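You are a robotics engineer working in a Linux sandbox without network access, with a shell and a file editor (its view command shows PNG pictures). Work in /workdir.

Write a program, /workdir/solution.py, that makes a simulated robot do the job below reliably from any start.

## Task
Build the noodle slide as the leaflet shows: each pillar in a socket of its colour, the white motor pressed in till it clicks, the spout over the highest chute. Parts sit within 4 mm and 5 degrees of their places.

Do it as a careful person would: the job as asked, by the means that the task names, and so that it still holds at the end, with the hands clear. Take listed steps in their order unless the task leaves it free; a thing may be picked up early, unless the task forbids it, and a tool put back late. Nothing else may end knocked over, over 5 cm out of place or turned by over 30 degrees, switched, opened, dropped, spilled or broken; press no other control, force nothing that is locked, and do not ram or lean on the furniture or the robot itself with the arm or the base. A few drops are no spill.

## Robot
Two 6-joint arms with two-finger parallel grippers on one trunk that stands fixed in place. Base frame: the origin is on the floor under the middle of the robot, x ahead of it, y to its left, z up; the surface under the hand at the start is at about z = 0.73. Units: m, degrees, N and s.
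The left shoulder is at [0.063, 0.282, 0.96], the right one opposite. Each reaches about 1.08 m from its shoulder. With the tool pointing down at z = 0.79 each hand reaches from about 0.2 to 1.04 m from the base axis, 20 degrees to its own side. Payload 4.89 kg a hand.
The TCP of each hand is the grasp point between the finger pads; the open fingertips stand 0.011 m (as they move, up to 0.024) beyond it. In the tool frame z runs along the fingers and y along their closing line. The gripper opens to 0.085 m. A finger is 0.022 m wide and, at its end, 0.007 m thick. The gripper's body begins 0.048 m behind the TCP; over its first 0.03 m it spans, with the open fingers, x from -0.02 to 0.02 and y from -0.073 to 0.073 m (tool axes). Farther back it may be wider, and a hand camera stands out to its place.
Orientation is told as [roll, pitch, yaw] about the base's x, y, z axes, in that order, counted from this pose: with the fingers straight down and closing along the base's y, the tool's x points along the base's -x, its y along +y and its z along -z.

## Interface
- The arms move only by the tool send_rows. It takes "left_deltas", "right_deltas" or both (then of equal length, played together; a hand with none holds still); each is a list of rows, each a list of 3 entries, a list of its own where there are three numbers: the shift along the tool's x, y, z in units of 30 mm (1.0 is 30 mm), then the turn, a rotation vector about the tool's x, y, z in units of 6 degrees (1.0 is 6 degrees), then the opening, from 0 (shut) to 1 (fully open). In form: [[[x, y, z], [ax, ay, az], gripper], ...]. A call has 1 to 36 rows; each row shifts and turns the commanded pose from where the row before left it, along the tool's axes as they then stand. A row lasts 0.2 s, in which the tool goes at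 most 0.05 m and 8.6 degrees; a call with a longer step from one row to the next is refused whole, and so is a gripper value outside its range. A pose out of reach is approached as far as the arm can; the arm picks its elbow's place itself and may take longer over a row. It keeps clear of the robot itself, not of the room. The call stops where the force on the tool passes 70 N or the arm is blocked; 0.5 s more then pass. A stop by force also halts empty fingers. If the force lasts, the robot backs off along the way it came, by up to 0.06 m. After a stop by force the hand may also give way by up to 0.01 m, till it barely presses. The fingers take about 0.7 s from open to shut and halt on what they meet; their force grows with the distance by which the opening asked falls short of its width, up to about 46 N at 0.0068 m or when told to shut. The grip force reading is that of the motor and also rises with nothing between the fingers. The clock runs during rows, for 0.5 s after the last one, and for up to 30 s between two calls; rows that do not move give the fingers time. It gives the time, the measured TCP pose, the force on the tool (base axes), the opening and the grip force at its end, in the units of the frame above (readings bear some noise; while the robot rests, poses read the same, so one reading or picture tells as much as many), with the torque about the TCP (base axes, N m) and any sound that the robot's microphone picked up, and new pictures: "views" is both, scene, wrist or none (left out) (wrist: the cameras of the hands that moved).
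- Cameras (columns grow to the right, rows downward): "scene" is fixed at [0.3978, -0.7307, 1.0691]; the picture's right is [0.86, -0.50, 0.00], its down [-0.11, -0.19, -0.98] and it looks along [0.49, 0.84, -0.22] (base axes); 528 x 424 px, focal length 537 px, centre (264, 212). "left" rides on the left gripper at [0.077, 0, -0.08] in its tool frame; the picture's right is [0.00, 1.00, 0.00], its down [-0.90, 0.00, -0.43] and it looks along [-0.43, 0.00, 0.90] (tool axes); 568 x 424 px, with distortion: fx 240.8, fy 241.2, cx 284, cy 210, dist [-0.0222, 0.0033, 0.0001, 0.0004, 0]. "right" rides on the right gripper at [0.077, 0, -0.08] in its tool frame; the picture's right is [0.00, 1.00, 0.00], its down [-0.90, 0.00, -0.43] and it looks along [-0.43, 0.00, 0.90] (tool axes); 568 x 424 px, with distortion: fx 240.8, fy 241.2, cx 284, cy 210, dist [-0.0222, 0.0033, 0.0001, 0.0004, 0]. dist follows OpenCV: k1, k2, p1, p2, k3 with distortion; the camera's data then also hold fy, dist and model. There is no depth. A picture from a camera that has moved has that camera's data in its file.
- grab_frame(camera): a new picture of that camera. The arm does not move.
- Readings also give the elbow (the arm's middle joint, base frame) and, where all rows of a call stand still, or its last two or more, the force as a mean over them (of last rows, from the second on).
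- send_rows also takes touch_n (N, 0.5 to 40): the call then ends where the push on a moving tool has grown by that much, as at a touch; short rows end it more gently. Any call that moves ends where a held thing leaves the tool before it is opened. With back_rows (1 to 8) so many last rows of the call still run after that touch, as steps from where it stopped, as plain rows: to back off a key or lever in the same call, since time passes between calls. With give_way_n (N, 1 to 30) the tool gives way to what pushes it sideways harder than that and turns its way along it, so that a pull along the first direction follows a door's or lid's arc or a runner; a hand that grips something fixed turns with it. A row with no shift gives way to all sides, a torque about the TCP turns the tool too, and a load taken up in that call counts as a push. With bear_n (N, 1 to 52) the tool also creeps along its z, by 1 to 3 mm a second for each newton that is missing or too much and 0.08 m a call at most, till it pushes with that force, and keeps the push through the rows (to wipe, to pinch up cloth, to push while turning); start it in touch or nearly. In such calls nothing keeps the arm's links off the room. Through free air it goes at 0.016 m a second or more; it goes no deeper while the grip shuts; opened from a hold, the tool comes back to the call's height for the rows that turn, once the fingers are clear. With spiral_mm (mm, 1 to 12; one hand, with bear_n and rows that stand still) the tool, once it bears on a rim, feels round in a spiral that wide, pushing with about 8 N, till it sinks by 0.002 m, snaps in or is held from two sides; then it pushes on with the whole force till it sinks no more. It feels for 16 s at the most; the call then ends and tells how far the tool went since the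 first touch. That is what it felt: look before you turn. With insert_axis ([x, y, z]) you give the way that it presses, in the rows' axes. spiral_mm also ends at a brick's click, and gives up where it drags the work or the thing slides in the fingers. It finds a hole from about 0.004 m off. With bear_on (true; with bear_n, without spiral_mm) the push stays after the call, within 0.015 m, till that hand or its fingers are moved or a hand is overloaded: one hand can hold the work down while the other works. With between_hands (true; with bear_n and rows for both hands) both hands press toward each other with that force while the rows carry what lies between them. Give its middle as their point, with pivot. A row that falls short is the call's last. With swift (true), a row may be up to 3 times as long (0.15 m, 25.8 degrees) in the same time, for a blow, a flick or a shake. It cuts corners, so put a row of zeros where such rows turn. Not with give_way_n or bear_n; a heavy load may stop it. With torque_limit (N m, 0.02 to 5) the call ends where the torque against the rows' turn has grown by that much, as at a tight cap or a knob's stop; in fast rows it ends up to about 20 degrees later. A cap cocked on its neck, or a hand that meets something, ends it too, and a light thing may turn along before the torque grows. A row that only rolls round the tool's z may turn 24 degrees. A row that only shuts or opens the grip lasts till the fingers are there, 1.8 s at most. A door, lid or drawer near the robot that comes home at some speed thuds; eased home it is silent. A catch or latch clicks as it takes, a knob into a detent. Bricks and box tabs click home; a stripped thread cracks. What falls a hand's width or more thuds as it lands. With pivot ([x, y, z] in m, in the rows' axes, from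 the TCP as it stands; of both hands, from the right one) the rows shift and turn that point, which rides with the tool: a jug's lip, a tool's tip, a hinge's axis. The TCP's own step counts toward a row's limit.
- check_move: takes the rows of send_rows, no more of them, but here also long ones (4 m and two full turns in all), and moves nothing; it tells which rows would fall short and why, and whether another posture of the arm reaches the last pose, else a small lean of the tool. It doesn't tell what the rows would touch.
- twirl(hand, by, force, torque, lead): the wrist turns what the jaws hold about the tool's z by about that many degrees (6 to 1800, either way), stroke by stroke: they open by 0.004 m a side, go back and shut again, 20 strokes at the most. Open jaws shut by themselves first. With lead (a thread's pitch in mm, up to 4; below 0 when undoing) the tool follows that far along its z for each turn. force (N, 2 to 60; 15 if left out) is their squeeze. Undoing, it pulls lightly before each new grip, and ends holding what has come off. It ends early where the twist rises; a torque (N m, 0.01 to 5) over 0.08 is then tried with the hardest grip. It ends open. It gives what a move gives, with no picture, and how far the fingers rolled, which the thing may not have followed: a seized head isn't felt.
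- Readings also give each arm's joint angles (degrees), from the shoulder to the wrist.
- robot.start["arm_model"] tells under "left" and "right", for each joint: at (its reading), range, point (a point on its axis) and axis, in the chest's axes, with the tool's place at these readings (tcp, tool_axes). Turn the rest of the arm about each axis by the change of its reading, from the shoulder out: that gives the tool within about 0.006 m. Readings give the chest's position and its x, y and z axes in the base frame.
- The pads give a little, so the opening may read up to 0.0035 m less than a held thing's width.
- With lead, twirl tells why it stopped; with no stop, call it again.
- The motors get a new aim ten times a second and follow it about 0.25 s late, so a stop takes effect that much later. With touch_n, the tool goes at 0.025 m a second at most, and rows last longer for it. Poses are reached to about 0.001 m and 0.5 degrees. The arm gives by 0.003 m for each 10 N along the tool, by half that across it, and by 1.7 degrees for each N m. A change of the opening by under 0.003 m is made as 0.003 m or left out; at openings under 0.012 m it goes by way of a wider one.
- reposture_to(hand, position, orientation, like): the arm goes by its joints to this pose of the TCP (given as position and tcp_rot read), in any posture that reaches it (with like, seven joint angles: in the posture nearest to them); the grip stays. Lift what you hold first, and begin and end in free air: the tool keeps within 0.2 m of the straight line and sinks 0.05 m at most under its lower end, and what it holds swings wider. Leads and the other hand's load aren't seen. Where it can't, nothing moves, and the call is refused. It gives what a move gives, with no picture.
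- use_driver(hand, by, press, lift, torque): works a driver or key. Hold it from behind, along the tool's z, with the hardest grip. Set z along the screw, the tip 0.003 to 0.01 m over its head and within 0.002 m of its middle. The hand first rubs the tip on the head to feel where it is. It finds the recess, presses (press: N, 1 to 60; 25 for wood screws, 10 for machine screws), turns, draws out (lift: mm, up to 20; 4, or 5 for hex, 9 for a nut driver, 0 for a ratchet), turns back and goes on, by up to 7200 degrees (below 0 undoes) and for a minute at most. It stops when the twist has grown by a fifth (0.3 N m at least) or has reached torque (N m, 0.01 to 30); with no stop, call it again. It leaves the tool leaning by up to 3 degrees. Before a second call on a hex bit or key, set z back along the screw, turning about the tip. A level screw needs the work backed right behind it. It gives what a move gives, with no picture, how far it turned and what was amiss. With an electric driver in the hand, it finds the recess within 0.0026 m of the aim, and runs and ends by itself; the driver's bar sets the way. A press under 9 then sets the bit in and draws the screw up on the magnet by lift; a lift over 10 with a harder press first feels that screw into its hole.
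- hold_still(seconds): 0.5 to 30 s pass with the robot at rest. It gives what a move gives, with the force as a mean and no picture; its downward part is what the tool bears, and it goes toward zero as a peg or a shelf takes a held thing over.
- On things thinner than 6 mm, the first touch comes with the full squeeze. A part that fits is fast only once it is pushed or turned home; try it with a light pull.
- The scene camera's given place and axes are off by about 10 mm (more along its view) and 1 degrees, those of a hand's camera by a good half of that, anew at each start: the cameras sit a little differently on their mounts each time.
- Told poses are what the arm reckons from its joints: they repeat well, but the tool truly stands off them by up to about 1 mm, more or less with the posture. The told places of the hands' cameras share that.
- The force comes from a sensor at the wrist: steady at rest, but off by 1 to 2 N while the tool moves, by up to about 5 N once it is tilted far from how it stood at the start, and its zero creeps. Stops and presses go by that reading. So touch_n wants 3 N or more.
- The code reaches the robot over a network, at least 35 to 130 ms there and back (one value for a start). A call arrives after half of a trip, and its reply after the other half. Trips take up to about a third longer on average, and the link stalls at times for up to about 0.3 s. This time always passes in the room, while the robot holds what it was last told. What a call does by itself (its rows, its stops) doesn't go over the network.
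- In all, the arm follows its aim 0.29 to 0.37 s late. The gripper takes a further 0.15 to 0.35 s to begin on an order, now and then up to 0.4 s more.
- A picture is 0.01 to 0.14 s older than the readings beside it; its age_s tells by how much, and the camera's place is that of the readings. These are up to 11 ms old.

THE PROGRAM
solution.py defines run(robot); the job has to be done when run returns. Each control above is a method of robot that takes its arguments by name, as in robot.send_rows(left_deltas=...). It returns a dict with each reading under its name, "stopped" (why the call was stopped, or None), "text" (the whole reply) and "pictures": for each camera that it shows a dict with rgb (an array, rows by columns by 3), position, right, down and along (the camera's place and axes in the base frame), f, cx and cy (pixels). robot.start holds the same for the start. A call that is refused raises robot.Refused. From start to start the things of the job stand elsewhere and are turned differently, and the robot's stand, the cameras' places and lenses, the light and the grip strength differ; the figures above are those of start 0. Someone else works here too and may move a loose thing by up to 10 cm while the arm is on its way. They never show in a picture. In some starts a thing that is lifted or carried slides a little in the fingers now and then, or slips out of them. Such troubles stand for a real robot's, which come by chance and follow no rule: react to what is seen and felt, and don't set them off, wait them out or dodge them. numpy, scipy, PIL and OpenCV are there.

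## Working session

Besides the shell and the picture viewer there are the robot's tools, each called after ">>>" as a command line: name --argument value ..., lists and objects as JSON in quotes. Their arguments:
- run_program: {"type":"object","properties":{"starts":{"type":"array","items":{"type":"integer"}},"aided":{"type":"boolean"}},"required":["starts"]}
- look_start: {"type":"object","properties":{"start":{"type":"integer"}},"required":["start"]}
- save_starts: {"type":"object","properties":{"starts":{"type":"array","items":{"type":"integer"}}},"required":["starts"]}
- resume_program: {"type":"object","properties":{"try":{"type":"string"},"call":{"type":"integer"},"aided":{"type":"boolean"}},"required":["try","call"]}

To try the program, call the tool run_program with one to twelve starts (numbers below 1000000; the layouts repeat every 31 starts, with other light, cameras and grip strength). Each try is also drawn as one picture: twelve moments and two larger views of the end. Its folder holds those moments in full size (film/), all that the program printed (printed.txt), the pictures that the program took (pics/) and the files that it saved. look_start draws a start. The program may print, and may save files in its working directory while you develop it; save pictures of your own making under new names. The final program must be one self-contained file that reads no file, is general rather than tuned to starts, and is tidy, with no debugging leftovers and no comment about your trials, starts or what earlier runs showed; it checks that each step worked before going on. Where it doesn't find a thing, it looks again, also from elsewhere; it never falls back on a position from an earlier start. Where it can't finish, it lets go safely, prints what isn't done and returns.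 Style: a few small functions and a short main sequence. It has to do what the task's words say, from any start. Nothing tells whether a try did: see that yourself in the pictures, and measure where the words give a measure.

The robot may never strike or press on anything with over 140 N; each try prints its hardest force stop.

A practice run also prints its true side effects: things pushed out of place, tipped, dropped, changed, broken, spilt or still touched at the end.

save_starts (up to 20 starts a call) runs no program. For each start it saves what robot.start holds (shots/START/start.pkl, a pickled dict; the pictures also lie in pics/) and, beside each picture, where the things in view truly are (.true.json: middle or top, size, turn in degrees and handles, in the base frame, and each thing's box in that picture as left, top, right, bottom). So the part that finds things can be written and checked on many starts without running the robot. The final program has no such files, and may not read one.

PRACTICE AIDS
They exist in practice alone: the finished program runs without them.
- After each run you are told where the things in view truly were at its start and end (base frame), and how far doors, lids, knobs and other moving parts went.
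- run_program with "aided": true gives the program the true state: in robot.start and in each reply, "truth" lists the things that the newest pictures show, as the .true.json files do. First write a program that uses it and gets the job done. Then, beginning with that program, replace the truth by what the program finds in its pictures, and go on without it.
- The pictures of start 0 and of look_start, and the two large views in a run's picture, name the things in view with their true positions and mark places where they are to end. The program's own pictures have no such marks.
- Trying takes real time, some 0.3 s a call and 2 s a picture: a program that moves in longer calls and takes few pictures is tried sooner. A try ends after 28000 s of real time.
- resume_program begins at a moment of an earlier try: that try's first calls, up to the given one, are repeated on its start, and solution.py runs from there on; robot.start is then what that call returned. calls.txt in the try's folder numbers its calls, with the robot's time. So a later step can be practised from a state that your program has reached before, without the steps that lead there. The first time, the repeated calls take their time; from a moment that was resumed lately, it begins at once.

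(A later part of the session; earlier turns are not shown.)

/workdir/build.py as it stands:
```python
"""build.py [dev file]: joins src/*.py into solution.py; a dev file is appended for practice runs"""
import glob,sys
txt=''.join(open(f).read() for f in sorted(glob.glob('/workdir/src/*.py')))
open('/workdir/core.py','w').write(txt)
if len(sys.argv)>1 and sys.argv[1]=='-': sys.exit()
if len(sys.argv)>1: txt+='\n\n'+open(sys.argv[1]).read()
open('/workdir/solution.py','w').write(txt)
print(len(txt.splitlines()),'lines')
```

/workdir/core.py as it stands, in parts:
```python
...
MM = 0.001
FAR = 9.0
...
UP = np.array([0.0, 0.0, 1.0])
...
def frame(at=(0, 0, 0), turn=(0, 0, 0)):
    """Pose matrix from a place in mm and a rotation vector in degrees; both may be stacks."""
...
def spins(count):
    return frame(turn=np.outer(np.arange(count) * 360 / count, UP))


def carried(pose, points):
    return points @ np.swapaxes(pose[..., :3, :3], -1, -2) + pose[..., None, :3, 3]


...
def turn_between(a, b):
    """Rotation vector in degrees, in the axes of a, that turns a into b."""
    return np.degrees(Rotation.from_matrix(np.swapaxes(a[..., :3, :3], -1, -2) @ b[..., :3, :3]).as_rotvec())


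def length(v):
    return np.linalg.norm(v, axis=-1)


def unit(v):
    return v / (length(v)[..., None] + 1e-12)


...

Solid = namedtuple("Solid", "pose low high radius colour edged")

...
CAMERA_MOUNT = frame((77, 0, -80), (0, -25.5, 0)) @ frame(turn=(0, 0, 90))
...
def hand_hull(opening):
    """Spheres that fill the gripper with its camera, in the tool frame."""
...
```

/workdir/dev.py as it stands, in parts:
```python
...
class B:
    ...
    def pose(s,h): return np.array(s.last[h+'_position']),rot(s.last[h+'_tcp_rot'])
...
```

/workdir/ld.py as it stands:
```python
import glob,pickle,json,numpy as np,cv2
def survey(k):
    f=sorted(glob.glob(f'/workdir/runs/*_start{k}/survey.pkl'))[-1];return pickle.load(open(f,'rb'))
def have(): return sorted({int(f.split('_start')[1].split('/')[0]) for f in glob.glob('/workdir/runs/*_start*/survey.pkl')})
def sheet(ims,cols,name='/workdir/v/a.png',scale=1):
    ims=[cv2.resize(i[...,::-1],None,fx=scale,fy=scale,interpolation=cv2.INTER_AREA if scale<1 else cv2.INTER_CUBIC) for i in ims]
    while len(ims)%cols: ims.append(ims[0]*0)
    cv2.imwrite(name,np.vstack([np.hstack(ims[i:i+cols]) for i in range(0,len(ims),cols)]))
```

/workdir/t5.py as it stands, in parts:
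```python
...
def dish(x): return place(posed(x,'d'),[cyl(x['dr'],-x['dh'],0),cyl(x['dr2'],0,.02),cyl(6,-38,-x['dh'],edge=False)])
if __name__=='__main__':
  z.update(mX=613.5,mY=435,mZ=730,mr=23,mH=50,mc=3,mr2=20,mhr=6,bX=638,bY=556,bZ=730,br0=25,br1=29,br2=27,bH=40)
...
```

View /workdir/v/a.png

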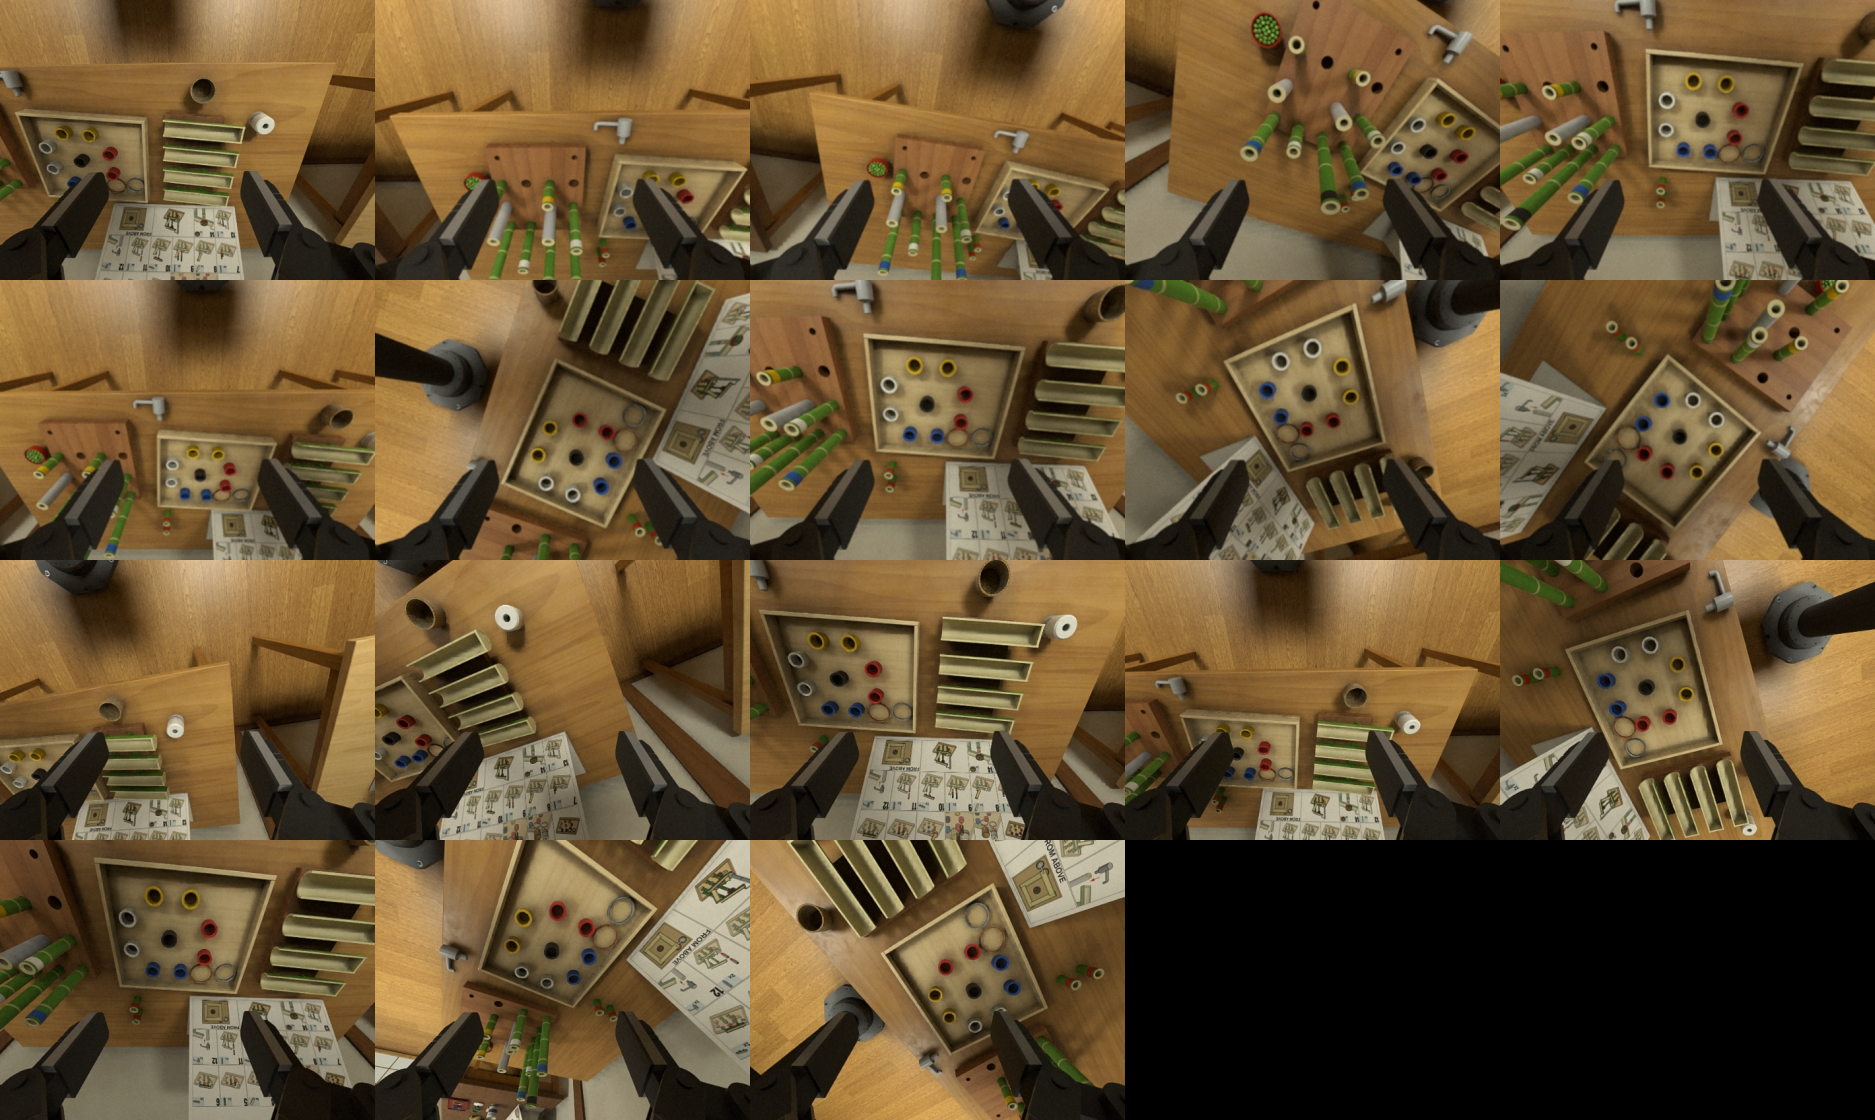

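View /workdir/v/b.png

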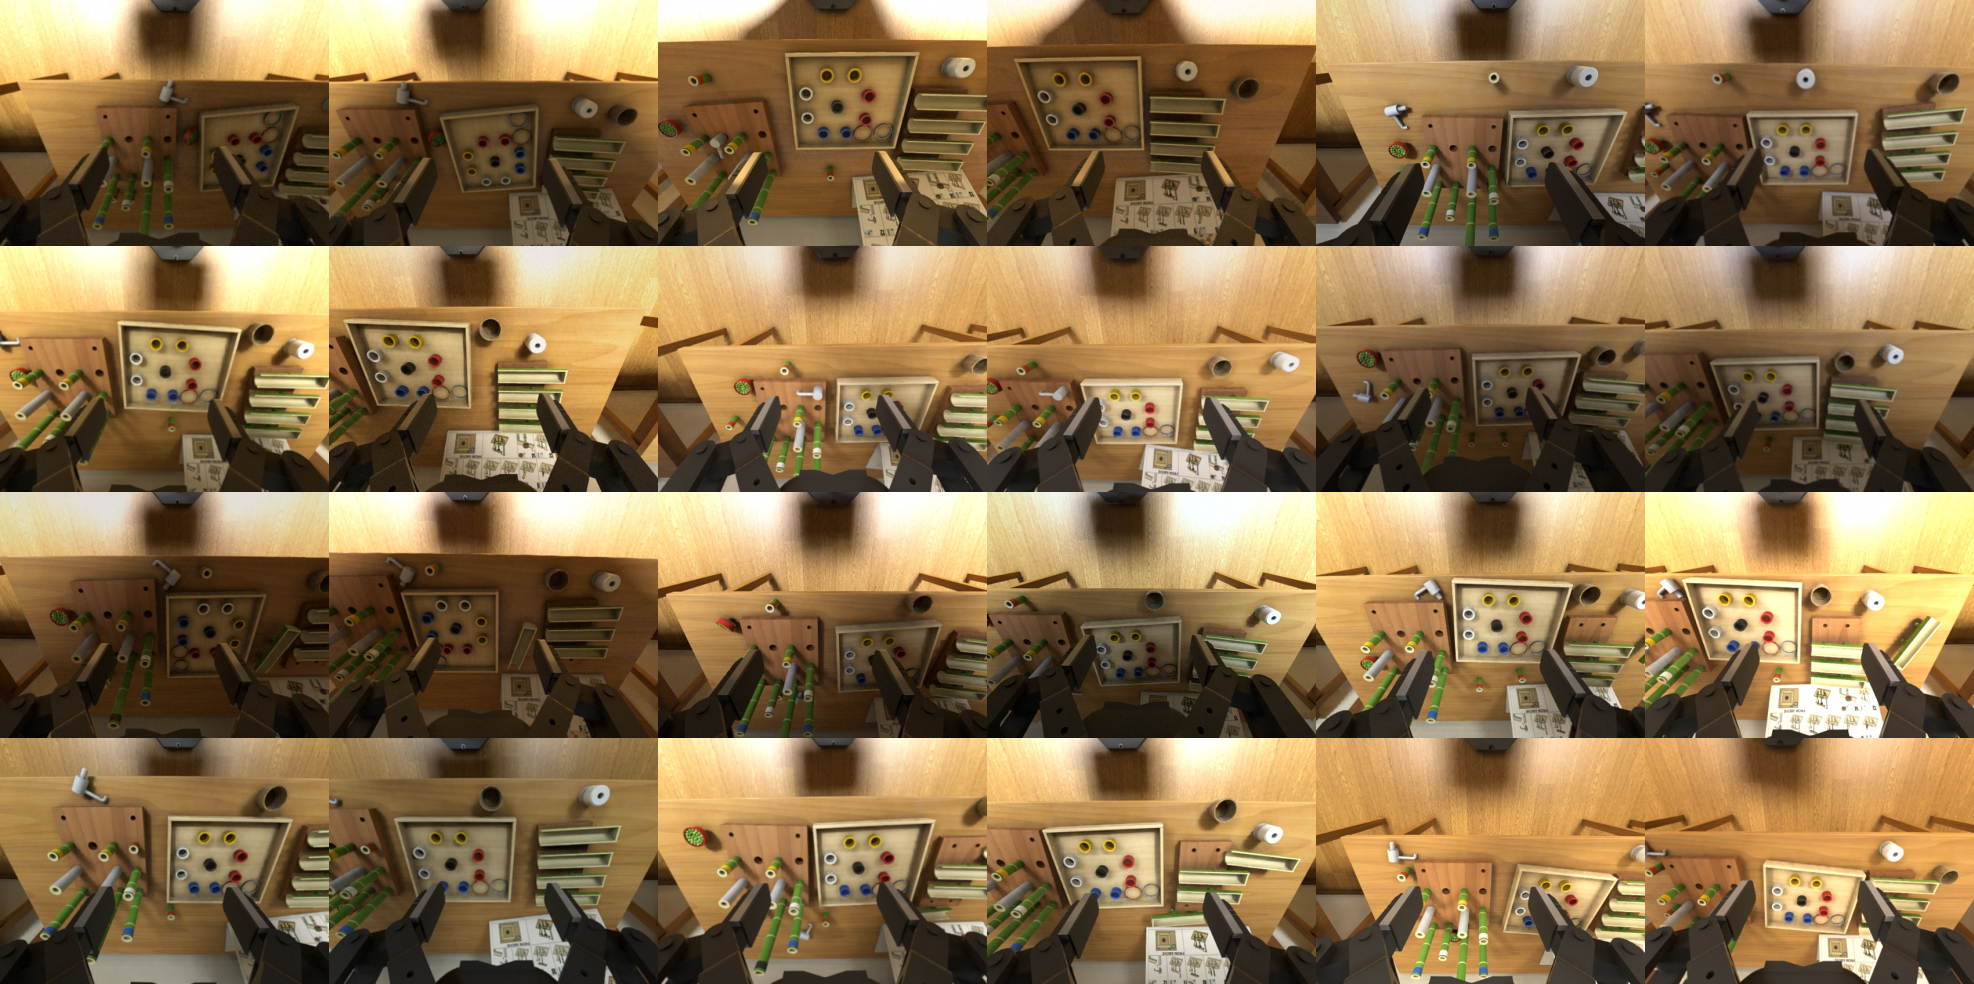

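```bash
cd /workdir
python - <<'E'
s=open('/workdir/src/a_geo.py').read()
i=s.index('Solid = namedtuple')
s=s[:i]+'''Solid = namedtuple("Solid", "pose low high radius colour role")  # a box cut by a cylinder about its z


def box(low, high, colour, pose=np.eye(4), role="body"):
    """Roles: a body takes up room and shows edges, paint only shows edges, filler only takes up room."""
    return Solid(pose, np.array(low) * MM, np.array(high) * MM, FAR, colour, role)


def rod(radius, bottom, top, colour, pose=np.eye(4), role="body"):
    solid = box((-radius, -radius, bottom), (radius, radius, top), colour, pose, role)
    return solid._replace(radius=radius * MM)


def disc(radius, height, colour, pose=np.eye(4)):
    return rod(radius, height - 0.1, height + 0.1, colour, pose, "paint")


def posed(pose, solids):
    return [solid._replace(pose=pose @ solid.pose) for solid in solids]


def corners(solid):
    """Points whose hull is the solid."""
    if solid.radius < FAR:
        rim = np.clip(solid.radius * RING, solid.low, solid.high)[::2]
        points = [(x, y, z) for x, y, _ in rim for z in (solid.low[2], solid.high[2])]
    else:
        points = list(itertools.product(*zip(solid.low, solid.high)))
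    return carried(solid.pose, np.array(points))


def distance(points, solids):
    """How far each point is from the nearest of the solids."""
    nearest = np.full(len(points), FAR)
    for solid in solids:
        if solid.role != "paint":
            local = solid.pose[:3, :3].T @ (points - solid.pose[:3, 3]).T
            out = np.maximum(np.maximum(solid.low[:, None] - local, local - solid.high[:, None]), 0) ** 2
            beyond = np.maximum(np.sqrt(local[0] ** 2 + local[1] ** 2) - solid.radius, 0) ** 2
            nearest = np.minimum(nearest, np.maximum(out[0] + out[1], beyond) + out[2])
    return np.sqrt(nearest)


def cast(origin, rays, solids):
    """Range and index of the first solid that each ray meets (FAR where it meets none)."""
    poses, low, high, radius = (np.array([solid[i] for solid in solids]) for i in range(4))
    toward = carried(poses, (low + high)[:, None] / 2)[:, 0] - origin
    grazing = np.sqrt(np.maximum(length(toward) ** 2 - length(high - low) ** 2 / 4, 0))
    which, ray = np.nonzero(toward @ rays.T >= np.where(grazing > 0, grazing, -FAR)[:, None])
    start = ((origin - poses[:, None, :3, 3]) @ poses[:, :3, :3])[which, 0]
    way = np.einsum("ni,nij->nj", rays[ray], poses[which, :3, :3]) + 1e-12
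    a, b = (low[which] - start) / way, (high[which] - start) / way
    square = (way[:, :2] ** 2).sum(1)
    middle = -(way[:, :2] * start[:, :2]).sum(1) / square
    half = np.sqrt(np.maximum(middle ** 2 - ((start[:, :2] ** 2).sum(1) - radius[which] ** 2) / square, 0))
    enter = np.maximum(np.minimum(a, b).max(1), middle - half)
    leave = np.minimum(np.maximum(a, b).min(1), middle + half)
    ranges = np.full((len(solids), len(rays)), FAR)
    ranges[which, ray] = np.where((enter < leave) & (enter > 0), enter, FAR)
    return ranges.min(0), ranges.argmin(0)


def beads(start, end, radius, spacing=None):
    """Spheres (x, y, z, radius) in a row."""
    start, end = np.array(start, float), np.array(end, float)
    count = int(np.ceil(length(end - start) / (spacing or 1.2 * radius))) + 1
    return np.c_[np.linspace(start, end, count), np.full(count, radius)]


RING = spins(32)[:, :3, 0]
'''
open('/workdir/src/a_geo.py','w').write(s)
E
cat > src/d_view.py <<'E'


# ---------------------------------------------------------------- pictures and fitting shapes to them

class View:
    """A picture of a hand camera, freed of distortion, with the hand's own fingers masked."""

    def __init__(self, picture, hand):
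        self.hand, self.tool = hand, hand.tool
        self.focal = np.array([picture["f"], picture["fy"]])
        self.centre = np.array([picture["cx"], picture["cy"]]) - 0.5
        lens = np.vstack([np.c_[np.diag(self.focal), self.centre], UP])
        self.rgb = cv2.GaussianBlur(cv2.undistort(picture["rgb"], lens, np.array(picture["dist"])), (0, 0), 0.5)
        self.open = np.zeros(self.rgb.shape[:2], np.uint8)
        self.open[4:-4, 4:-4] = 1
        hull = hand_hull(hand.width)
        hull = hull[hull[:, 2] > -0.1]
        pixels, depth = self.project(carried(self.tool, hull[:, :3]))
        for pixel, away, radius in zip(pixels, depth, hull[:, 3]):
            if away > radius + 0.015:
                cv2.circle(self.open, pixel.astype(int), int(self.focal[0] * radius / away) + 5, 0, -1)

    @property
    def camera(self):
        return self.tool @ self.hand.mount

    def project(self, points):
        camera = self.camera
        local = (points - camera[:3, 3]) @ camera[:3, :3]
        depth = np.maximum(local[..., 2], 1e-3)
        return local[..., :2] / depth[..., None] * self.focal + self.centre, depth

    @staticmethod
    def sample(image, pixels):
        column, row = (np.clip(pixels[..., i] + 0.5, 0, image.shape[1 - i] - 1).astype(int) for i in (0, 1))
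        return image[row, column]

    def edges(self, thing, solids):
        """Points and tangents, in the thing's frame, of those of its edges that are in sight."""
        eye = self.camera[:3, 3]
        points, tangents = thing.outline(carried(np.linalg.inv(thing.pose), eye)[0])
        rays = carried(thing.pose, points) - eye
        inside = self.sample(self.open, self.project(rays + eye)[0]) > 0
        points, tangents, rays = points[inside], tangents[inside], rays[inside]
        aside = 0.0004 * unit(np.cross(rays, tangents @ thing.pose[:3, :3].T))
        free = np.maximum(*(cast(eye, unit(rays + step), solids)[0] for step in (aside, -aside))) > length(rays) - 0.0012
        return points[free], tangents[free]

    def contrast(self, pixels, normals, reach):
        """Steps along the normals, and the change of colour at each."""
        steps = np.arange(-reach - 1, reach + 1.1, 0.5)
        across = pixels[:, None] + steps[:, None] * normals[:, None]
        spots = (across + np.array([-1.0, 0.0, 1.0])[:, None, None, None] * (normals[:, None, ::-1] * (1, -1))).astype(np.float32)
        profile = sum(cv2.remap(self.rgb, spot, None, cv2.INTER_LINEAR, borderMode=cv2.BORDER_REPLICATE) / 3 for spot in spots) + 10
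        change = (profile[:, 2:] - profile[:, :-2]) / profile.mean(1, keepdims=True)
        return steps[1:-1], length(change - 0.5 * change.mean(2, keepdims=True))

    def match(self, points, tangents, reach):
        """For edge points: how far the picture's edge lies off (px), how sure that is, and px per m of shift."""
        pixels = self.project(points)[0]
        normals = unit(self.project(points + 1e-4 * tangents)[0] - pixels)[:, ::-1] * (1, -1)
        pull = np.stack([((self.project(points + 1e-5 * axis)[0] - pixels) * normals).sum(1) for axis in np.eye(3)], 1) / 1e-5
        steps, change = self.contrast(pixels, normals, reach)
        peaks = (change[:, 1:-1] >= change[:, 2:]) & (change[:, 1:-1] > change[:, :-2])
        merit = peaks * np.sqrt(change[:, 1:-1]) * np.exp(-1.4 * (steps[1:-1] / reach) ** 2)
        best = merit.argmax(1) + 1
        before, at, after = (change[np.arange(len(best)), best + k] for k in (-1, 0, 1))
        off = steps[best] + np.clip(0.25 * (before - after) / np.minimum(before - 2 * at + after, -1e-9), -0.5, 0.5)
        return off, peaks.any(1) * np.clip((at - 0.02) / 0.06, 0, 1), pull


def levers(pose, points, pull):
    """How edges move in the picture per mm of shift and per degree of turn about the axes of a pose."""
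    points, pull = (points - pose[:3, 3]) @ pose[:3, :3], pull @ pose[:3, :3]
    return np.c_[pull * MM, np.radians(np.cross(points, pull))]


def robust_step(slopes, misses, trust, doubt, moved, scale):
    """The change of parameters that best explains the misses, given their doubt and how far they have moved."""
    step, prior = np.zeros(len(doubt)), (EDGE_NOISE / doubt) ** 2
    for _ in range(6):
        weighted = slopes.T * trust / (1 + ((misses - slopes @ step) / scale) ** 2)
        step = np.linalg.solve(weighted @ slopes + np.diag(prior), weighted @ misses - prior * moved)
    return step


EDGE_NOISE = 1.0
MOUNT_DOUBT = (6, 6, 6, 0.8, 0.8, 0.8)


def fit(thing, views, others, doubt, reaches=(5, 3, 2, 2), pivot=np.eye(4), hand=None):
    """Moves a thing about a pivot in it, and a hand's camera if given, till its edges match the pictures.

    Returns the share of its edges that the pictures bear out."""
    doubt = np.array(tuple(doubt) + (MOUNT_DOUBT if hand else ()), float) + 1e-3
    moved = np.zeros(len(doubt))
    for index, reach in enumerate(reaches):
        if index % 2 == 0:
            sights = [(view, *view.edges(thing, others + thing.solids)) for view in views]
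        terms = []
        for view, points, tangents in sights:
            if len(points):
                points = carried(thing.pose, points)
                off, trust, pull = view.match(points, tangents @ thing.pose[:3, :3].T, reach)
                slopes = np.c_[levers(thing.pose @ pivot, points, pull), -levers(view.camera, points, pull)]
                terms.append((slopes[:, :len(doubt)], off, trust))
        if not terms:
            return 0.0
        slopes, off, trust = (np.concatenate(column) for column in zip(*terms))
        step = robust_step(slopes, off, trust, doubt, moved, 0.25 * reach)
        moved += step
        thing.pose = thing.pose @ pivot @ frame(step[:3], step[3:6]) @ np.linalg.inv(pivot)
        if hand:
            hand.mount = hand.mount @ frame(step[6:9], step[9:])
    return (trust * np.exp(-((off - slopes @ step) / 0.9) ** 2)).sum() / (len(off) + 10)
E
cat > src/b_kit.py <<'E'


# ---------------------------------------------------------------- the kit (sizes in mm)

PILLAR_LENGTH = {"red": 50, "yellow": 97, "white": 144, "blue": 191, "black": 240}
SOCKETS = {"red": [(-55, -30), (-55, 40)], "yellow": [(-10, -85), (60, -85)], "white": [(115, -40), (115, 30)],
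           "blue": [(70, 85), (0, 85)], "black": [(30, 0)]}
FLOW = {"red": 90, "yellow": 180, "white": -90, "blue": 0}
MOTOR_RING, BASKET_RING, TUB_FLOOR = (-118, 85), (-55, 93), 12
RACK_TOP, CHUTE_RACK_TOP = 29, 22


class Thing:
    """A rigid thing made of solids. Its pose is None while it has not been found."""

    def __init__(self, name, shape):
        self.name, self.shape, self.pose = name, shape, None
        lines = [line for solid in shape if solid.role != "filler" for line in creases(solid)]
        self.points, self.tangents = (np.vstack(column) for column in zip(*lines))

    @property
    def solids(self):
        return [] if self.pose is None else posed(self.pose, self.shape)

    def outline(self, eye):
        """Points and tangents of its creases and of the contours that its rods show to the eye."""
        lines = [(self.points, self.tangents)]
        for solid in self.shape:
            local = (eye - solid.pose[:3, 3]) @ solid.pose[:3, :3]
            if solid.role == "body" and 1.2 * solid.radius < length(local[:2]):
                for bearing in np.arctan2(local[1], local[0]) + np.array([-1, 1]) * np.arccos(solid.radius / length(local[:2])):
                    x, y = solid.radius * np.cos(bearing), solid.radius * np.sin(bearing)
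                    if x >= solid.low[0]:
                        lines.append(stroke(solid.pose, (x, y, solid.low[2]), (x, y, solid.high[2])))
        return (np.vstack(column) for column in zip(*lines))


def stroke(pose, start, end):
    start, end = carried(pose, np.array([start, end]))
    count = int(np.clip(length(end - start) / 0.005, 1, 16))
    return start + np.outer((np.arange(count) + 0.5) / count, end - start), np.tile(unit(end - start), (count, 1))


def creases(solid):
    spans = [(low, high) if high - low > 0.0005 else (high,) for low, high in zip(solid.low, solid.high)]
    if solid.radius < FAR:
        ring = RING[::1 if solid.radius > 0.015 else 2]
        ring = ring[ring[:, 0] * solid.radius >= solid.low[0] - 1e-6]
        return [(carried(solid.pose, ring * solid.radius + z * UP), np.cross(UP, ring) @ solid.pose[:3, :3].T) for z in spans[2]]
    pairs = itertools.combinations(itertools.product(*spans), 2)
    return [stroke(solid.pose, a, b) for a, b in pairs if np.count_nonzero(np.subtract(a, b)) == 1]


def tub_shape():
    shape = [box((-150, -130, 0), (150, 130, TUB_FLOOR), "wood", role="filler"),
             box((-150, -130, 35.8), (150, 130, 36), "air", role="paint"), box((-158, -138, 35.8), (158, 138, 36), "air", role="paint")]
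    shape = shape[:1]
    for side in (-1, 1):
        shape += [box((-4, -138, 0), (4, 138, 36), "wood", frame((154 * side, 0, 0))),
                  box((-158, -4, 0), (158, 4, 36), "wood", frame((0, 134 * side, 0)))]
    rings = [(place, 17.5, 12.2, 32, colour) for colour, places in SOCKETS.items() for place in places]
    for place, outer, inner, top, colour in rings + [(MOTOR_RING, 27, 23.3, 18.5, "white"), (BASKET_RING, 30.5, 25.7, 14, "wood")]:
        shape += [rod(outer, TUB_FLOOR, top, colour, frame((*place, 0))), disc(inner, top, "any", frame((*place, 0)))]
    return shape


def pillar_shape(colour):
    top = PILLAR_LENGTH[colour]
    return [rod(12, 0, top, "green"), rod(12.1, top - 17.8, top - 3.3, colour, role="paint"),
            rod(11.9, top, top + 0.05, "cream", role="filler"), disc(6, top, "any")]


def riser_shape():
    return [rod(14, 0, 100, "white"), rod(5.8, -22, 0, "white"), disc(6, 100, "any")]


def motor_shape():
    return [rod(23, 0, 48, "white"), rod(20.3, 48, 50, "white"), disc(6, 50, "any")]


def basket_shape():
    return [disc(25, 0.5, "brown"), rod(24.9, 0, 20, "brown", role="filler"), rod(26.8, 20, 39.8, "brown", role="filler"),
            disc(29, 40, "brown"), disc(25.7, 40.1, "brown")]


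TROUGH = frame((-17, 0, 40), (0, 95, 0))


def chute_shape():
    shape = [rod(21, -95, 95, "green", TROUGH)._replace(low=np.array([0, -21, -95]) * MM),
             box((-0.1, -21, -95), (0, 21, 88), "cream", TROUGH, "filler"),
             box((-0.2, -21, -96), (0, 21, -93), "cream", TROUGH, "paint")]
    for side in (-1, 1):
        shape += [box((-0.2, 19.2 * side - 1.8, -95), (0, 19.2 * side + 1.8, 95), "cream", TROUGH, "paint"),
                  rod(9, 0, 17, "green", frame((35 * side, 0, 0))), rod(5.8, -15, 0, "cream", frame((35 * side, 0, 0)))]
    return shape


def spout_shape():
    return [rod(14, 0, 36, "white"), rod(5.8, -22, 0, "white"),
            rod(4.5, 12, 62, "white", frame((0, 0, 25), (0, 90, 0))), rod(4.5, 10, 25, "white", frame((62, 0, 0)))]


def dish_shape():
    return [rod(27.5, 5.5, 21.5, "red"), rod(16, 0, 5.5, "red", role="filler"), rod(5.5, -14, 0, "any"), disc(24.5, 21.5, "green")]
E
python build.py -
cat > t10.py <<'E'
from core import *
from ld import *
import time
np.set_printoptions(precision=2,suppress=True,linewidth=170)
class H:
    def __init__(s,side): s.side=side;s.mount=CAMERA_MOUNT.copy()
def load(k):
    D=survey(k);hs={s:H(s) for s in('left','right')};V=[]
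    for p in D['views']:
        h=hs[p['hand']];h.tool=p['tool'];h.width=p['width'];v=View(p,h);v.tag=p['tag'];V.append(v)
    return hs,V,D['start']
def mount_err(h): return np.r_[(np.linalg.inv(CAMERA_MOUNT)@h.mount)[:3,3]*1e3,turn_between(CAMERA_MOUNT,h.mount)]
def overlay(v,things,others=None,crop=0):
    S=[s for t in things for s in t.solids] if others is None else others
    uv=np.vstack([v.project(carried(t.pose,v.edges(t,S)[0]))[0] for t in things if t.pose is not None])
    im=np.clip(v.rgb*(100./np.median(v.rgb[v.open>0])),0,255).astype(np.uint8);im[v.open==0]//=2
    if crop:
        if not len(uv): return np.zeros((crop,crop,3),np.uint8)
        c=(uv.min(0)+uv.max(0))/2;k=crop/2/((uv.max(0)-uv.min(0)).max()*.58+6);A=np.array([[k,0,crop/2-k*c[0]],[0,k,crop/2-k*c[1]]])
        im=cv2.warpAffine(im,A,(crop,crop),flags=cv2.INTER_CUBIC);uv=uv*k+A[:,2]
    for q in uv: cv2.circle(im,(int(q[0]*8),int(q[1]*8)),7 if crop else 4,(255,0,255),-1,cv2.LINE_AA,3)
    return im
def truth_things(st):
    T=[]
    for t in st['truth']:
        n=t['name'];c=np.array(t['centre'])*1e3;f=t['foot_top_z'][0]*1e3
        if 'tub' in n: x=Thing('tub',tub_shape());x.pose=frame((*c[:2],730),(0,0,t['yaw']))
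        elif 'pillar' in n: col=n.split('-')[0];x=Thing(col,pillar_shape(col));x.pose=frame((*c[:2],f))
        elif 'riser' in n: x=Thing('riser',riser_shape());x.pose=frame((*c[:2],759))
        elif 'basket' in n: x=Thing('basket',basket_shape());x.pose=frame((*c[:2],730))
        elif 'chute' in n: x=Thing('chute',chute_shape());x.pose=frame((*c[:2],f+15),(0,0,t['yaw']))@frame((17,0,0))
        T.append(x)
    return T
if __name__=='__main__':
  for k in have():
    hs,V,st=load(k);T=truth_things(st);tub=T[0];p0=tub.pose.copy();O=[s for t in T[1:] for s in t.solids];t0=time.time()
    for s,h in hs.items():
        tub.pose=p0.copy();vs=[v for v in V if v.hand is h]
        q=fit(tub,vs,O,(10,10,1,.1,.1,3),(10,8,6,4,3,2,2),hand=h)
        print(k,s[0],round(q,2),mount_err(h),(tub.pose-p0)[:3,3]*1e3,turn_between(p0,tub.pose),round(time.time()-t0,1))
    if k==0: sheet([overlay(V[i],T) for i in(3,4,7,11,12,16)],3)
E
python t10.py
```

```text
0 l 0.79 [ 2.97 -5.55  4.62 -0.34 -0.15 -0.34] [-0.34 -0.25  0.44] [-0.03  0.05 -0.01] 0.5
0 r 0.72 [ 1.65  4.25  3.22  0.38  0.61 -0.23] [-0.76  0.69 -0.08] [ 0.04  0.02 -0.05] 1.0
1 l 0.81 [-0.3  -1.92 -5.94  0.3  -0.34  0.03] [-0.19  0.27 -0.43] [-0.02 -0.03  0.31] 0.4
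1 r 0.82 [ 2.03 -1.42  5.31 -0.28  0.34  0.42] [-1.09  0.61 -2.1 ] [-0.16  0.01  0.42] 0.9
2 l 0.67 [-4.14  2.79 -0.97  0.6   0.23 -0.49] [-0.43  0.93  1.24] [-0.   -0.04  0.39] 0.4
2 r 0.43 [-14.76  -0.97  19.87   0.38   1.82   0.82] [-0.18  1.   -1.53] [-0.03 -0.09  0.49] 0.8
3 l 0.77 [ 4.08  1.26 -1.36 -0.31  0.67  0.25] [ 0.05  0.45 -0.08] [-0.11 -0.05  0.11] 0.4
3 r 0.71 [ 6.28  0.44 -0.15  1.16  0.07 -0.57] [ 0.14 -0.82 -0.79] [-0.11 -0.04  0.01] 1.0
4 l 0.75 [-0.53  0.77  0.31  0.47 -0.22  0.22] [ 0.74  0.3  -0.96] [-0.08 -0.04  0.22] 0.6
4 r 0.76 [-3.49 -0.36 -8.11  0.32 -0.52  0.57] [ 0.11  0.92 -0.08] [0.   0.01 0.19] 1.0
5 l 0.7 [ 1.44 -3.93 -7.17  0.21  0.64  0.05] [ 0.42  0.16 -0.19] [-0.02 -0.08  0.38] 0.4
5 r 0.51 [12.7  11.62 -7.04  0.61 -1.03 -0.68] [ 0.35  2.26 -0.69] [ 0.14 -0.05  0.52] 0.8
9 l 0.82 [  6.08  -0.87 -10.46  -0.71  -0.11  -0.93] [ 0.47 -0.78  0.7 ] [0.06 0.01 0.38] 0.4
9 r 0.81 [ 0.17 -1.65 -0.58  0.17 -0.05  0.02] [ 0.04 -0.38 -0.25] [-0.07  0.05  0.4 ] 0.9
12 l 0.8 [ 6.3   4.35 -9.32  0.24  0.47  0.08] [-0.71  0.02 -1.75] [-0.01  0.04  0.17] 0.4
12 r 0.81 [ 2.63 -3.7   7.67  0.54  0.32  0.06] [-0.2  -1.14  0.03] [0.02 0.   0.17] 0.8
13 l 0.77 [-0.21  0.11  0.53  0.21 -0.14  0.12] [-0.11 -0.26 -0.08] [-0.07 -0.06  0.24] 0.5
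13 r 0.78 [-5.02 -5.38  4.39 -0.08  0.03  0.68] [ 0.05 -0.52  0.99] [-0.02  0.02  0.25] 0.9
17 l 0.74 [-3.31  4.63 -1.97  0.29  0.63  0.25] [-1.4  -0.63 -1.26] [-0.15 -0.02 -0.35] 0.5
17 r 0.75 [-3.12  2.86  8.14  0.24 -0.2  -0.38] [-0.92 -0.12 -1.5 ] [-0.09 -0.04 -0.14] 0.9
19 l 0.77 [-0.38 -2.88  2.48 -0.12  0.39  0.36] [-0.83 -0.04  0.73] [-0.03  0.    0.36] 0.6
19 r 0.7 [ 0.53  5.39  5.19  0.05 -0.26  0.6 ] [-1.14 -0.34 -0.57] [-0.05 -0.09  0.29] 1.1
23 l 0.76 [ 1.74  5.53  1.44 -0.32  0.22 -0.18] [-0.59 -0.48 -0.6 ] [-0.05  0.01  0.32] 0.4
23 r 0.79 [ 2.63  2.97  3.76  0.61  0.54 -0.24] [-0.65 -0.18  0.83] [0.02 0.05 0.29] 0.9
29 l 0.82 [-3.38  2.64 -6.54 -0.08 -0.13 -0.03] [-0.02  0.14 -0.54] [-0.1  -0.06 -0.  ] 0.5
29 r 0.75 [ 5.24 -0.43 14.13  0.52  0.35  0.04] [ 0.02 -0.33 -1.01] [-0.08 -0.04  0.02] 0.9
30 l 0.46 [21.64  9.12 13.58  0.92 -1.88 -0.32] [-0.98 -0.14  0.31] [-0.01  0.13  0.12] 0.4
30 r 0.68 [-1.97 -0.73 15.63  0.3  -0.19  0.54] [-0.29  0.67  1.13] [ 0.01 -0.06  0.06] 0.8
```

View /workdir/v/a.png

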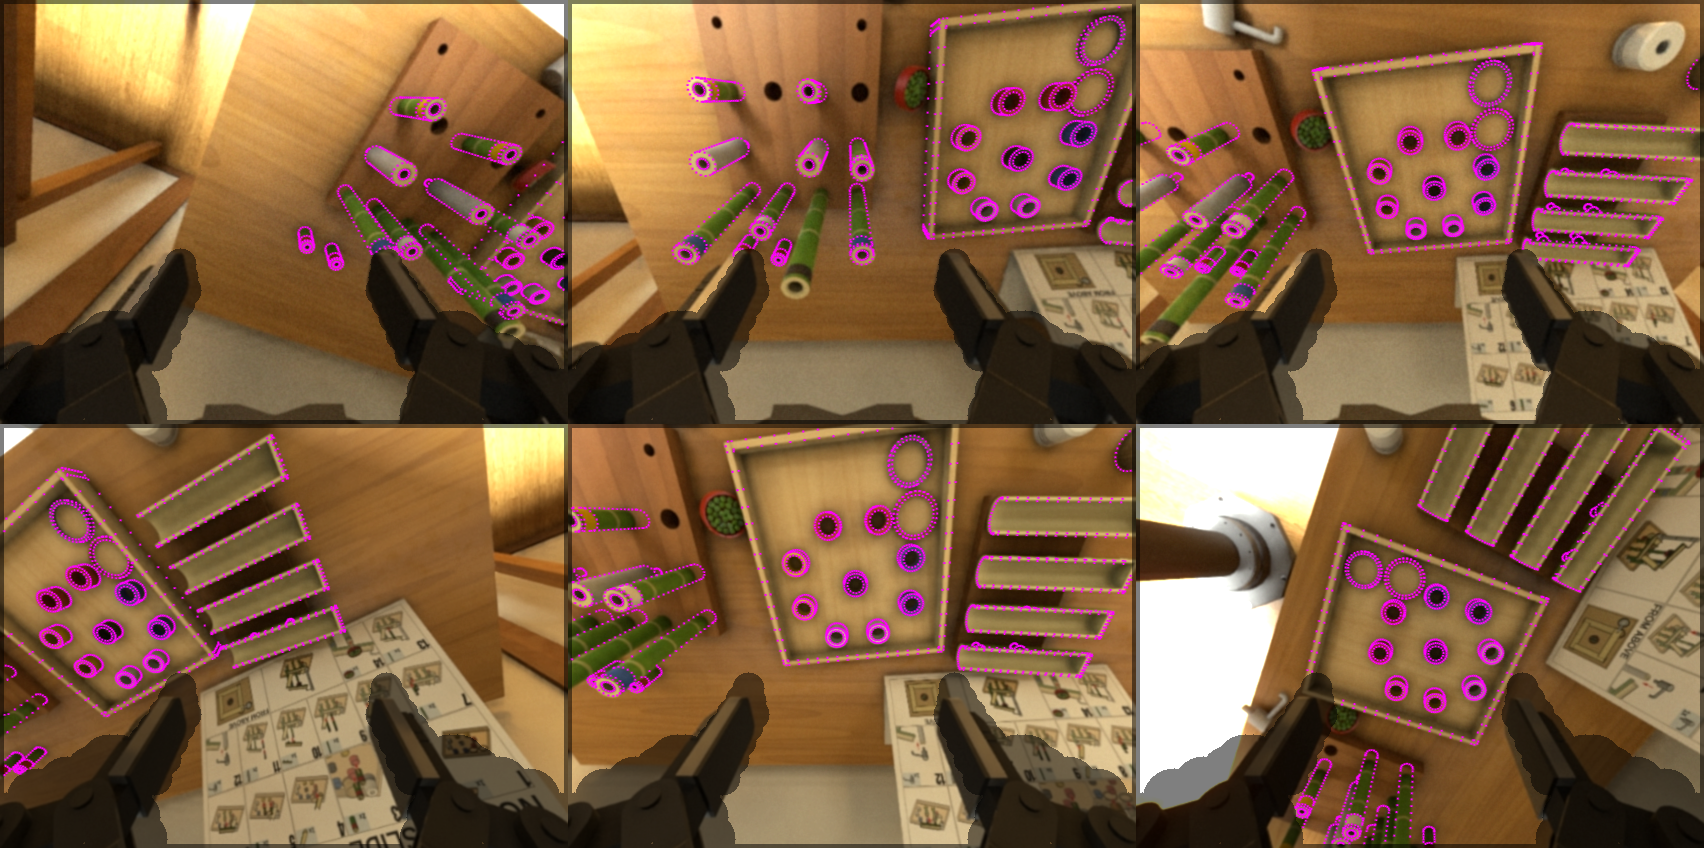

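```bash
cd /workdir; python - <<'E'
s=open('src/d_view.py').read()
s=s.replace('''        merit = peaks * np.sqrt(change[:, 1:-1]) * np.exp(-1.4 * (steps[1:-1] / reach) ** 2)
''','''        likely = common_shift(normals, change, reach) if reach > 3 else 0
        merit = peaks * np.sqrt(change[:, 1:-1]) * np.exp(-1.4 * ((steps[1:-1] - likely) / min(reach, 3)) ** 2)
''')
s=s.replace('''def levers(''','''def common_shift(normals, change, reach):
    """The shift in the picture that suits all edge points best, told along their normals."""
    shifts = np.mgrid[-reach:reach + 1, -reach:reach + 1].reshape(2, -1).T
    shifts = shifts[length(shifts) <= reach]
    along = normals @ shifts.T
    votes = np.take_along_axis(np.minimum(change, 0.2), np.rint(2 * (along + reach + 0.5)).astype(int), 1).sum(0)
    return along[:, [np.argmax(votes * np.exp(-0.15 * (length(shifts) / reach) ** 2))]]


def levers(''')
s=s.replace("self.open[4:-4, 4:-4] = 1","self.open[4:-30, 4:-4] = 1")
s=s.replace("0.25 * reach)","0.25 * min(reach, 6))")
open('src/d_view.py','w').write(s)
s=open('src/b_kit.py').read()
a=s.index('def tub_shape');b=s.index('    for side in (-1, 1):\n        shape += [box((-4')
s=s[:a]+'''def tub_shape():
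    shape = [box((-150, -130, 0), (150, 130, TUB_FLOOR), "wood", role="filler")]
'''+s[b:]
open('src/b_kit.py','w').write(s)
E
python build.py -
cat > t11.py <<'E'
from t10 import *
ST={};CAL={}
for k in have():
    hs,V,st=load(k);T=truth_things(st);tub=T[0];p0=tub.pose.copy();O=[s for t in T[1:] for s in t.solids];t0=time.time();o=[]
    for s,h in hs.items():
        tub.pose=p0@frame((4,-4,0),(0,0,2));vs=[v for v in V if v.hand is h]
        q=fit(tub,vs,O,(10,10,1,.1,.1,3),(16,10,6,4,3,2,2),hand=h);o+=[round(q,2),mount_err(h)[:3].round(0),((tub.pose-p0)[:3,3]*1e3).round(1)]
    print(k,*o,round(time.time()-t0,1));CAL[k]={s:h.mount for s,h in hs.items()}
    S=[s._replace(colour=t.name+':'+s.colour) for t in T for s in t.solids]
    for v in V:
        px=np.mgrid[0:568:3,0:424:3].reshape(2,-1).T.astype(float);cam=v.camera;rays=unit(np.c_[(px-v.centre)/v.focal,np.ones(len(px))])@cam[:3,:3].T
        r,i=cast(cam[:3,3],rays,S);lab=np.where(r<FAR,i,-1)
        P=cam[:3,3]+rays*((.73-cam[2,3])/np.minimum(rays[:,2],-1e-3))[:,None]
        ok=v.sample(v.open,px)>0;L=np.log(v.sample(v.rgb,px)+6.)
        tb=ok&(length(P[:,:2]-p0[:2,3])<.4)&(P[:,0]>p0[0,3]-.17)
        ref=np.median(L[tb],0);ref2=np.median(L[ok],0)
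        lab2=lab.reshape(190,142).astype(np.float32);inner=(cv2.erode(lab2,np.ones((2,2)))==cv2.dilate(lab2,np.ones((2,2)))).ravel()
        names=np.array([s.colour for s in S]+['table'])[lab]
        for n in set(names):
            m=ok&(names==n)&inner&(tb if n=='table' else True)
            if m.sum()>3: ST.setdefault(n,[]).append((k,v.hand.side,L[m][np.random.permutation(m.sum())[:60]],ref,ref2))
pickle.dump((ST,CAL),open('stats.pkl','wb'))
E
python t11.py
cat > t12.py <<'E'
import pickle,numpy as np,cv2
ST,_=pickle.load(open('stats.pkl','rb'));np.set_printoptions(precision=2,suppress=True,linewidth=170)
M=np.array([[1,-1,0],[0,1,-1],[1/3,1/3,1/3]]).T
for n in sorted(ST):
    if 'any' in n or (n.endswith('green') and n[:3] in('blu','whi','yel')): continue
    X=np.vstack([(L-r)@M for k,s,L,r,r2 in ST[n]]);med=np.array([np.median((L-r)@M,0) for k,s,L,r,r2 in ST[n]])
    print(f'{n:14s}',*[np.percentile(X[:,i],[10,50,90]) for i in range(3)],'sd of view medians',med.std(0))
print('ref',np.percentile([r@M for k,s,L,r,r2 in ST['table']],[5,50,95],axis=0).T)
print('ref2-ref',np.percentile([(r2-r)@M for k,s,L,r,r2 in ST['table']],[1,5,50,95,99],axis=0).T)
E
python t12.py
```

```text
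0 0.79 [ 3. -6.  5.] [-0.3 -0.3  0.5] 0.72 [2. 4. 3.] [-0.8  0.7 -0.1] 1.4
1 0.81 [-0. -2. -6.] [-0.2  0.3 -0.4] 0.82 [ 2. -1.  5.] [-1.1  0.6 -2.1] 1.5
2 0.67 [-4.  3. -1.] [-0.4  0.9  1.2] 0.71 [-2. -6. 20.] [-0.3  1.2  0. ] 1.5
3 0.77 [ 4.  1. -1.] [ 0.   0.4 -0.1] 0.71 [ 6.  0. -0.] [ 0.1 -0.8 -0.8] 1.2
4 0.75 [-1.  1.  0.] [ 0.7  0.3 -1. ] 0.76 [-3. -0. -8.] [ 0.1  0.9 -0.1] 1.3
5 0.7 [ 1. -4. -7.] [ 0.4  0.2 -0.3] 0.74 [ 1.  6. -6.] [ 0.4  2.4 -1.5] 1.3
9 0.82 [  6.  -1. -10.] [ 0.5 -0.8  0.7] 0.81 [ 0. -2. -1.] [ 0.  -0.4 -0.3] 1.4
12 0.8 [ 6.  4. -9.] [-0.7  0.  -1.7] 0.81 [ 3. -4.  8.] [-0.2 -1.1  0. ] 1.3
13 0.77 [-0.  0.  1.] [-0.1 -0.3 -0.1] 0.78 [-5. -5.  4.] [ 0.1 -0.5  1. ] 1.5
17 0.74 [-3.  5. -2.] [-1.4 -0.6 -1.3] 0.75 [-3.  3.  8.] [-0.9 -0.1 -1.5] 1.9
19 0.77 [-0. -3.  3.] [-0.8 -0.   0.7] 0.7 [1. 5. 5.] [-1.1 -0.3 -0.6] 1.5
23 0.76 [2. 6. 1.] [-0.6 -0.5 -0.6] 0.79 [3. 3. 4.] [-0.6 -0.2  0.8] 1.4
29 0.82 [-3.  3. -7.] [-0.   0.1 -0.6] 0.75 [ 5. -0. 14.] [ 0.  -0.3 -1. ] 1.9
30 0.77 [ 8.  3. 15.] [-1.2 -0.3  0.1] 0.7 [-1. -0. 16.] [-0.3  0.7  1. ] 1.9
basket:brown   [-0.08  0.02  0.19] [-0.14  0.08  0.4 ] [-1.56 -0.8  -0.14] sd of view medians [0.07 0.15 0.32]
blue:blue      [-0.68 -0.55 -0.25] [-1.03 -0.84 -0.3 ] [-0.62 -0.28 -0.03] sd of view medians [0.14 0.24 0.2 ]
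blue:cream     [-0.21 -0.17 -0.11] [-0.21 -0.13  0.02] [0.01 0.46 0.62] sd of view medians [0.04 0.08 0.18]
chute:cream    [-0.21 -0.17 -0.1 ] [-0.22 -0.12  0.05] [-0.23  0.18  0.59] sd of view medians [0.04 0.07 0.23]
chute:green    [-0.23 -0.17 -0.1 ] [-0.21 -0.1   0.08] [-0.23  0.21  0.61] sd of view medians [0.05 0.09 0.25]
red:cream      [-0.24 -0.19 -0.13] [-0.25 -0.15  0.1 ] [-0.23  0.45  0.75] sd of view medians [0.04 0.12 0.35]
red:green      [-0.55 -0.37 -0.02] [0.22 0.58 0.84] [-1.06 -0.68 -0.28] sd of view medians [0.15 0.19 0.26]
red:red        [-0.11  0.73  1.01] [-0.03  0.21  0.56] [-1.05 -0.69 -0.21] sd of view medians [0.37 0.18 0.27]
riser:white    [-0.25 -0.19 -0.1 ] [-0.45 -0.31 -0.08] [-0.41  0.12  0.56] sd of view medians [0.05 0.12 0.32]
table          [-0.1   0.06  0.14] [-0.16  0.05  0.21] [-0.68 -0.07  0.34] sd of view medians [0.02 0.04 0.08]
tub:black      [-0.2  -0.12 -0.02] [-0.38 -0.23 -0.03] [-1.23 -0.88 -0.46] sd of view medians [0.05 0.1  0.24]
tub:blue       [-0.58 -0.47 -0.25] [-0.98 -0.87 -0.6 ] [-0.83 -0.42 -0.08] sd of view medians [0.09 0.1  0.24]
tub:red        [0.48 0.74 0.88] [-0.32 -0.17  0.02] [-0.93 -0.53 -0.15] sd of view medians [0.12 0.1  0.24]
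tub:white      [-0.24 -0.19 -0.1 ] [-0.41 -0.32 -0.16] [-0.19  0.22  0.63] sd of view medians [0.05 0.08 0.24]
tub:wood       [-0.15 -0.1  -0.02] [-0.2  -0.12 -0.01] [-0.23  0.26  0.53] sd of view medians [0.04 0.05 0.11]
tub:yellow     [-0.09 -0.02  0.07] [0.33 0.74 1.14] [-0.66 -0.23  0.24] sd of view medians [0.05 0.22 0.28]
white:cream    [-0.22 -0.18 -0.13] [-0.23 -0.15 -0.02] [0.04 0.5  0.67] sd of view medians [0.04 0.07 0.21]
white:white    [-0.26 -0.19 -0.1 ] [-0.39 -0.26 -0.07] [-0.06  0.35  0.65] sd of view medians [0.06 0.12 0.26]
yellow:cream   [-0.22 -0.18 -0.12] [-0.24 -0.16 -0.02] [0.04 0.56 0.81] sd of view medians [0.03 0.07 0.21]
yellow:yellow  [-0.07  0.03  0.11] [0.71 1.24 1.59] [-0.64 -0.36 -0.04] sd of view medians [0.07 0.25 0.22]
ref [[0.19 0.26 0.41]
 [0.35 0.48 0.68]
 [3.83 4.45 4.91]]
ref2-ref [[-0.09 -0.08 -0.02  0.03  0.07]
 [-0.19 -0.15 -0.02  0.06  0.1 ]
 [-0.02  0.02  0.13  0.38  0.7 ]]
```

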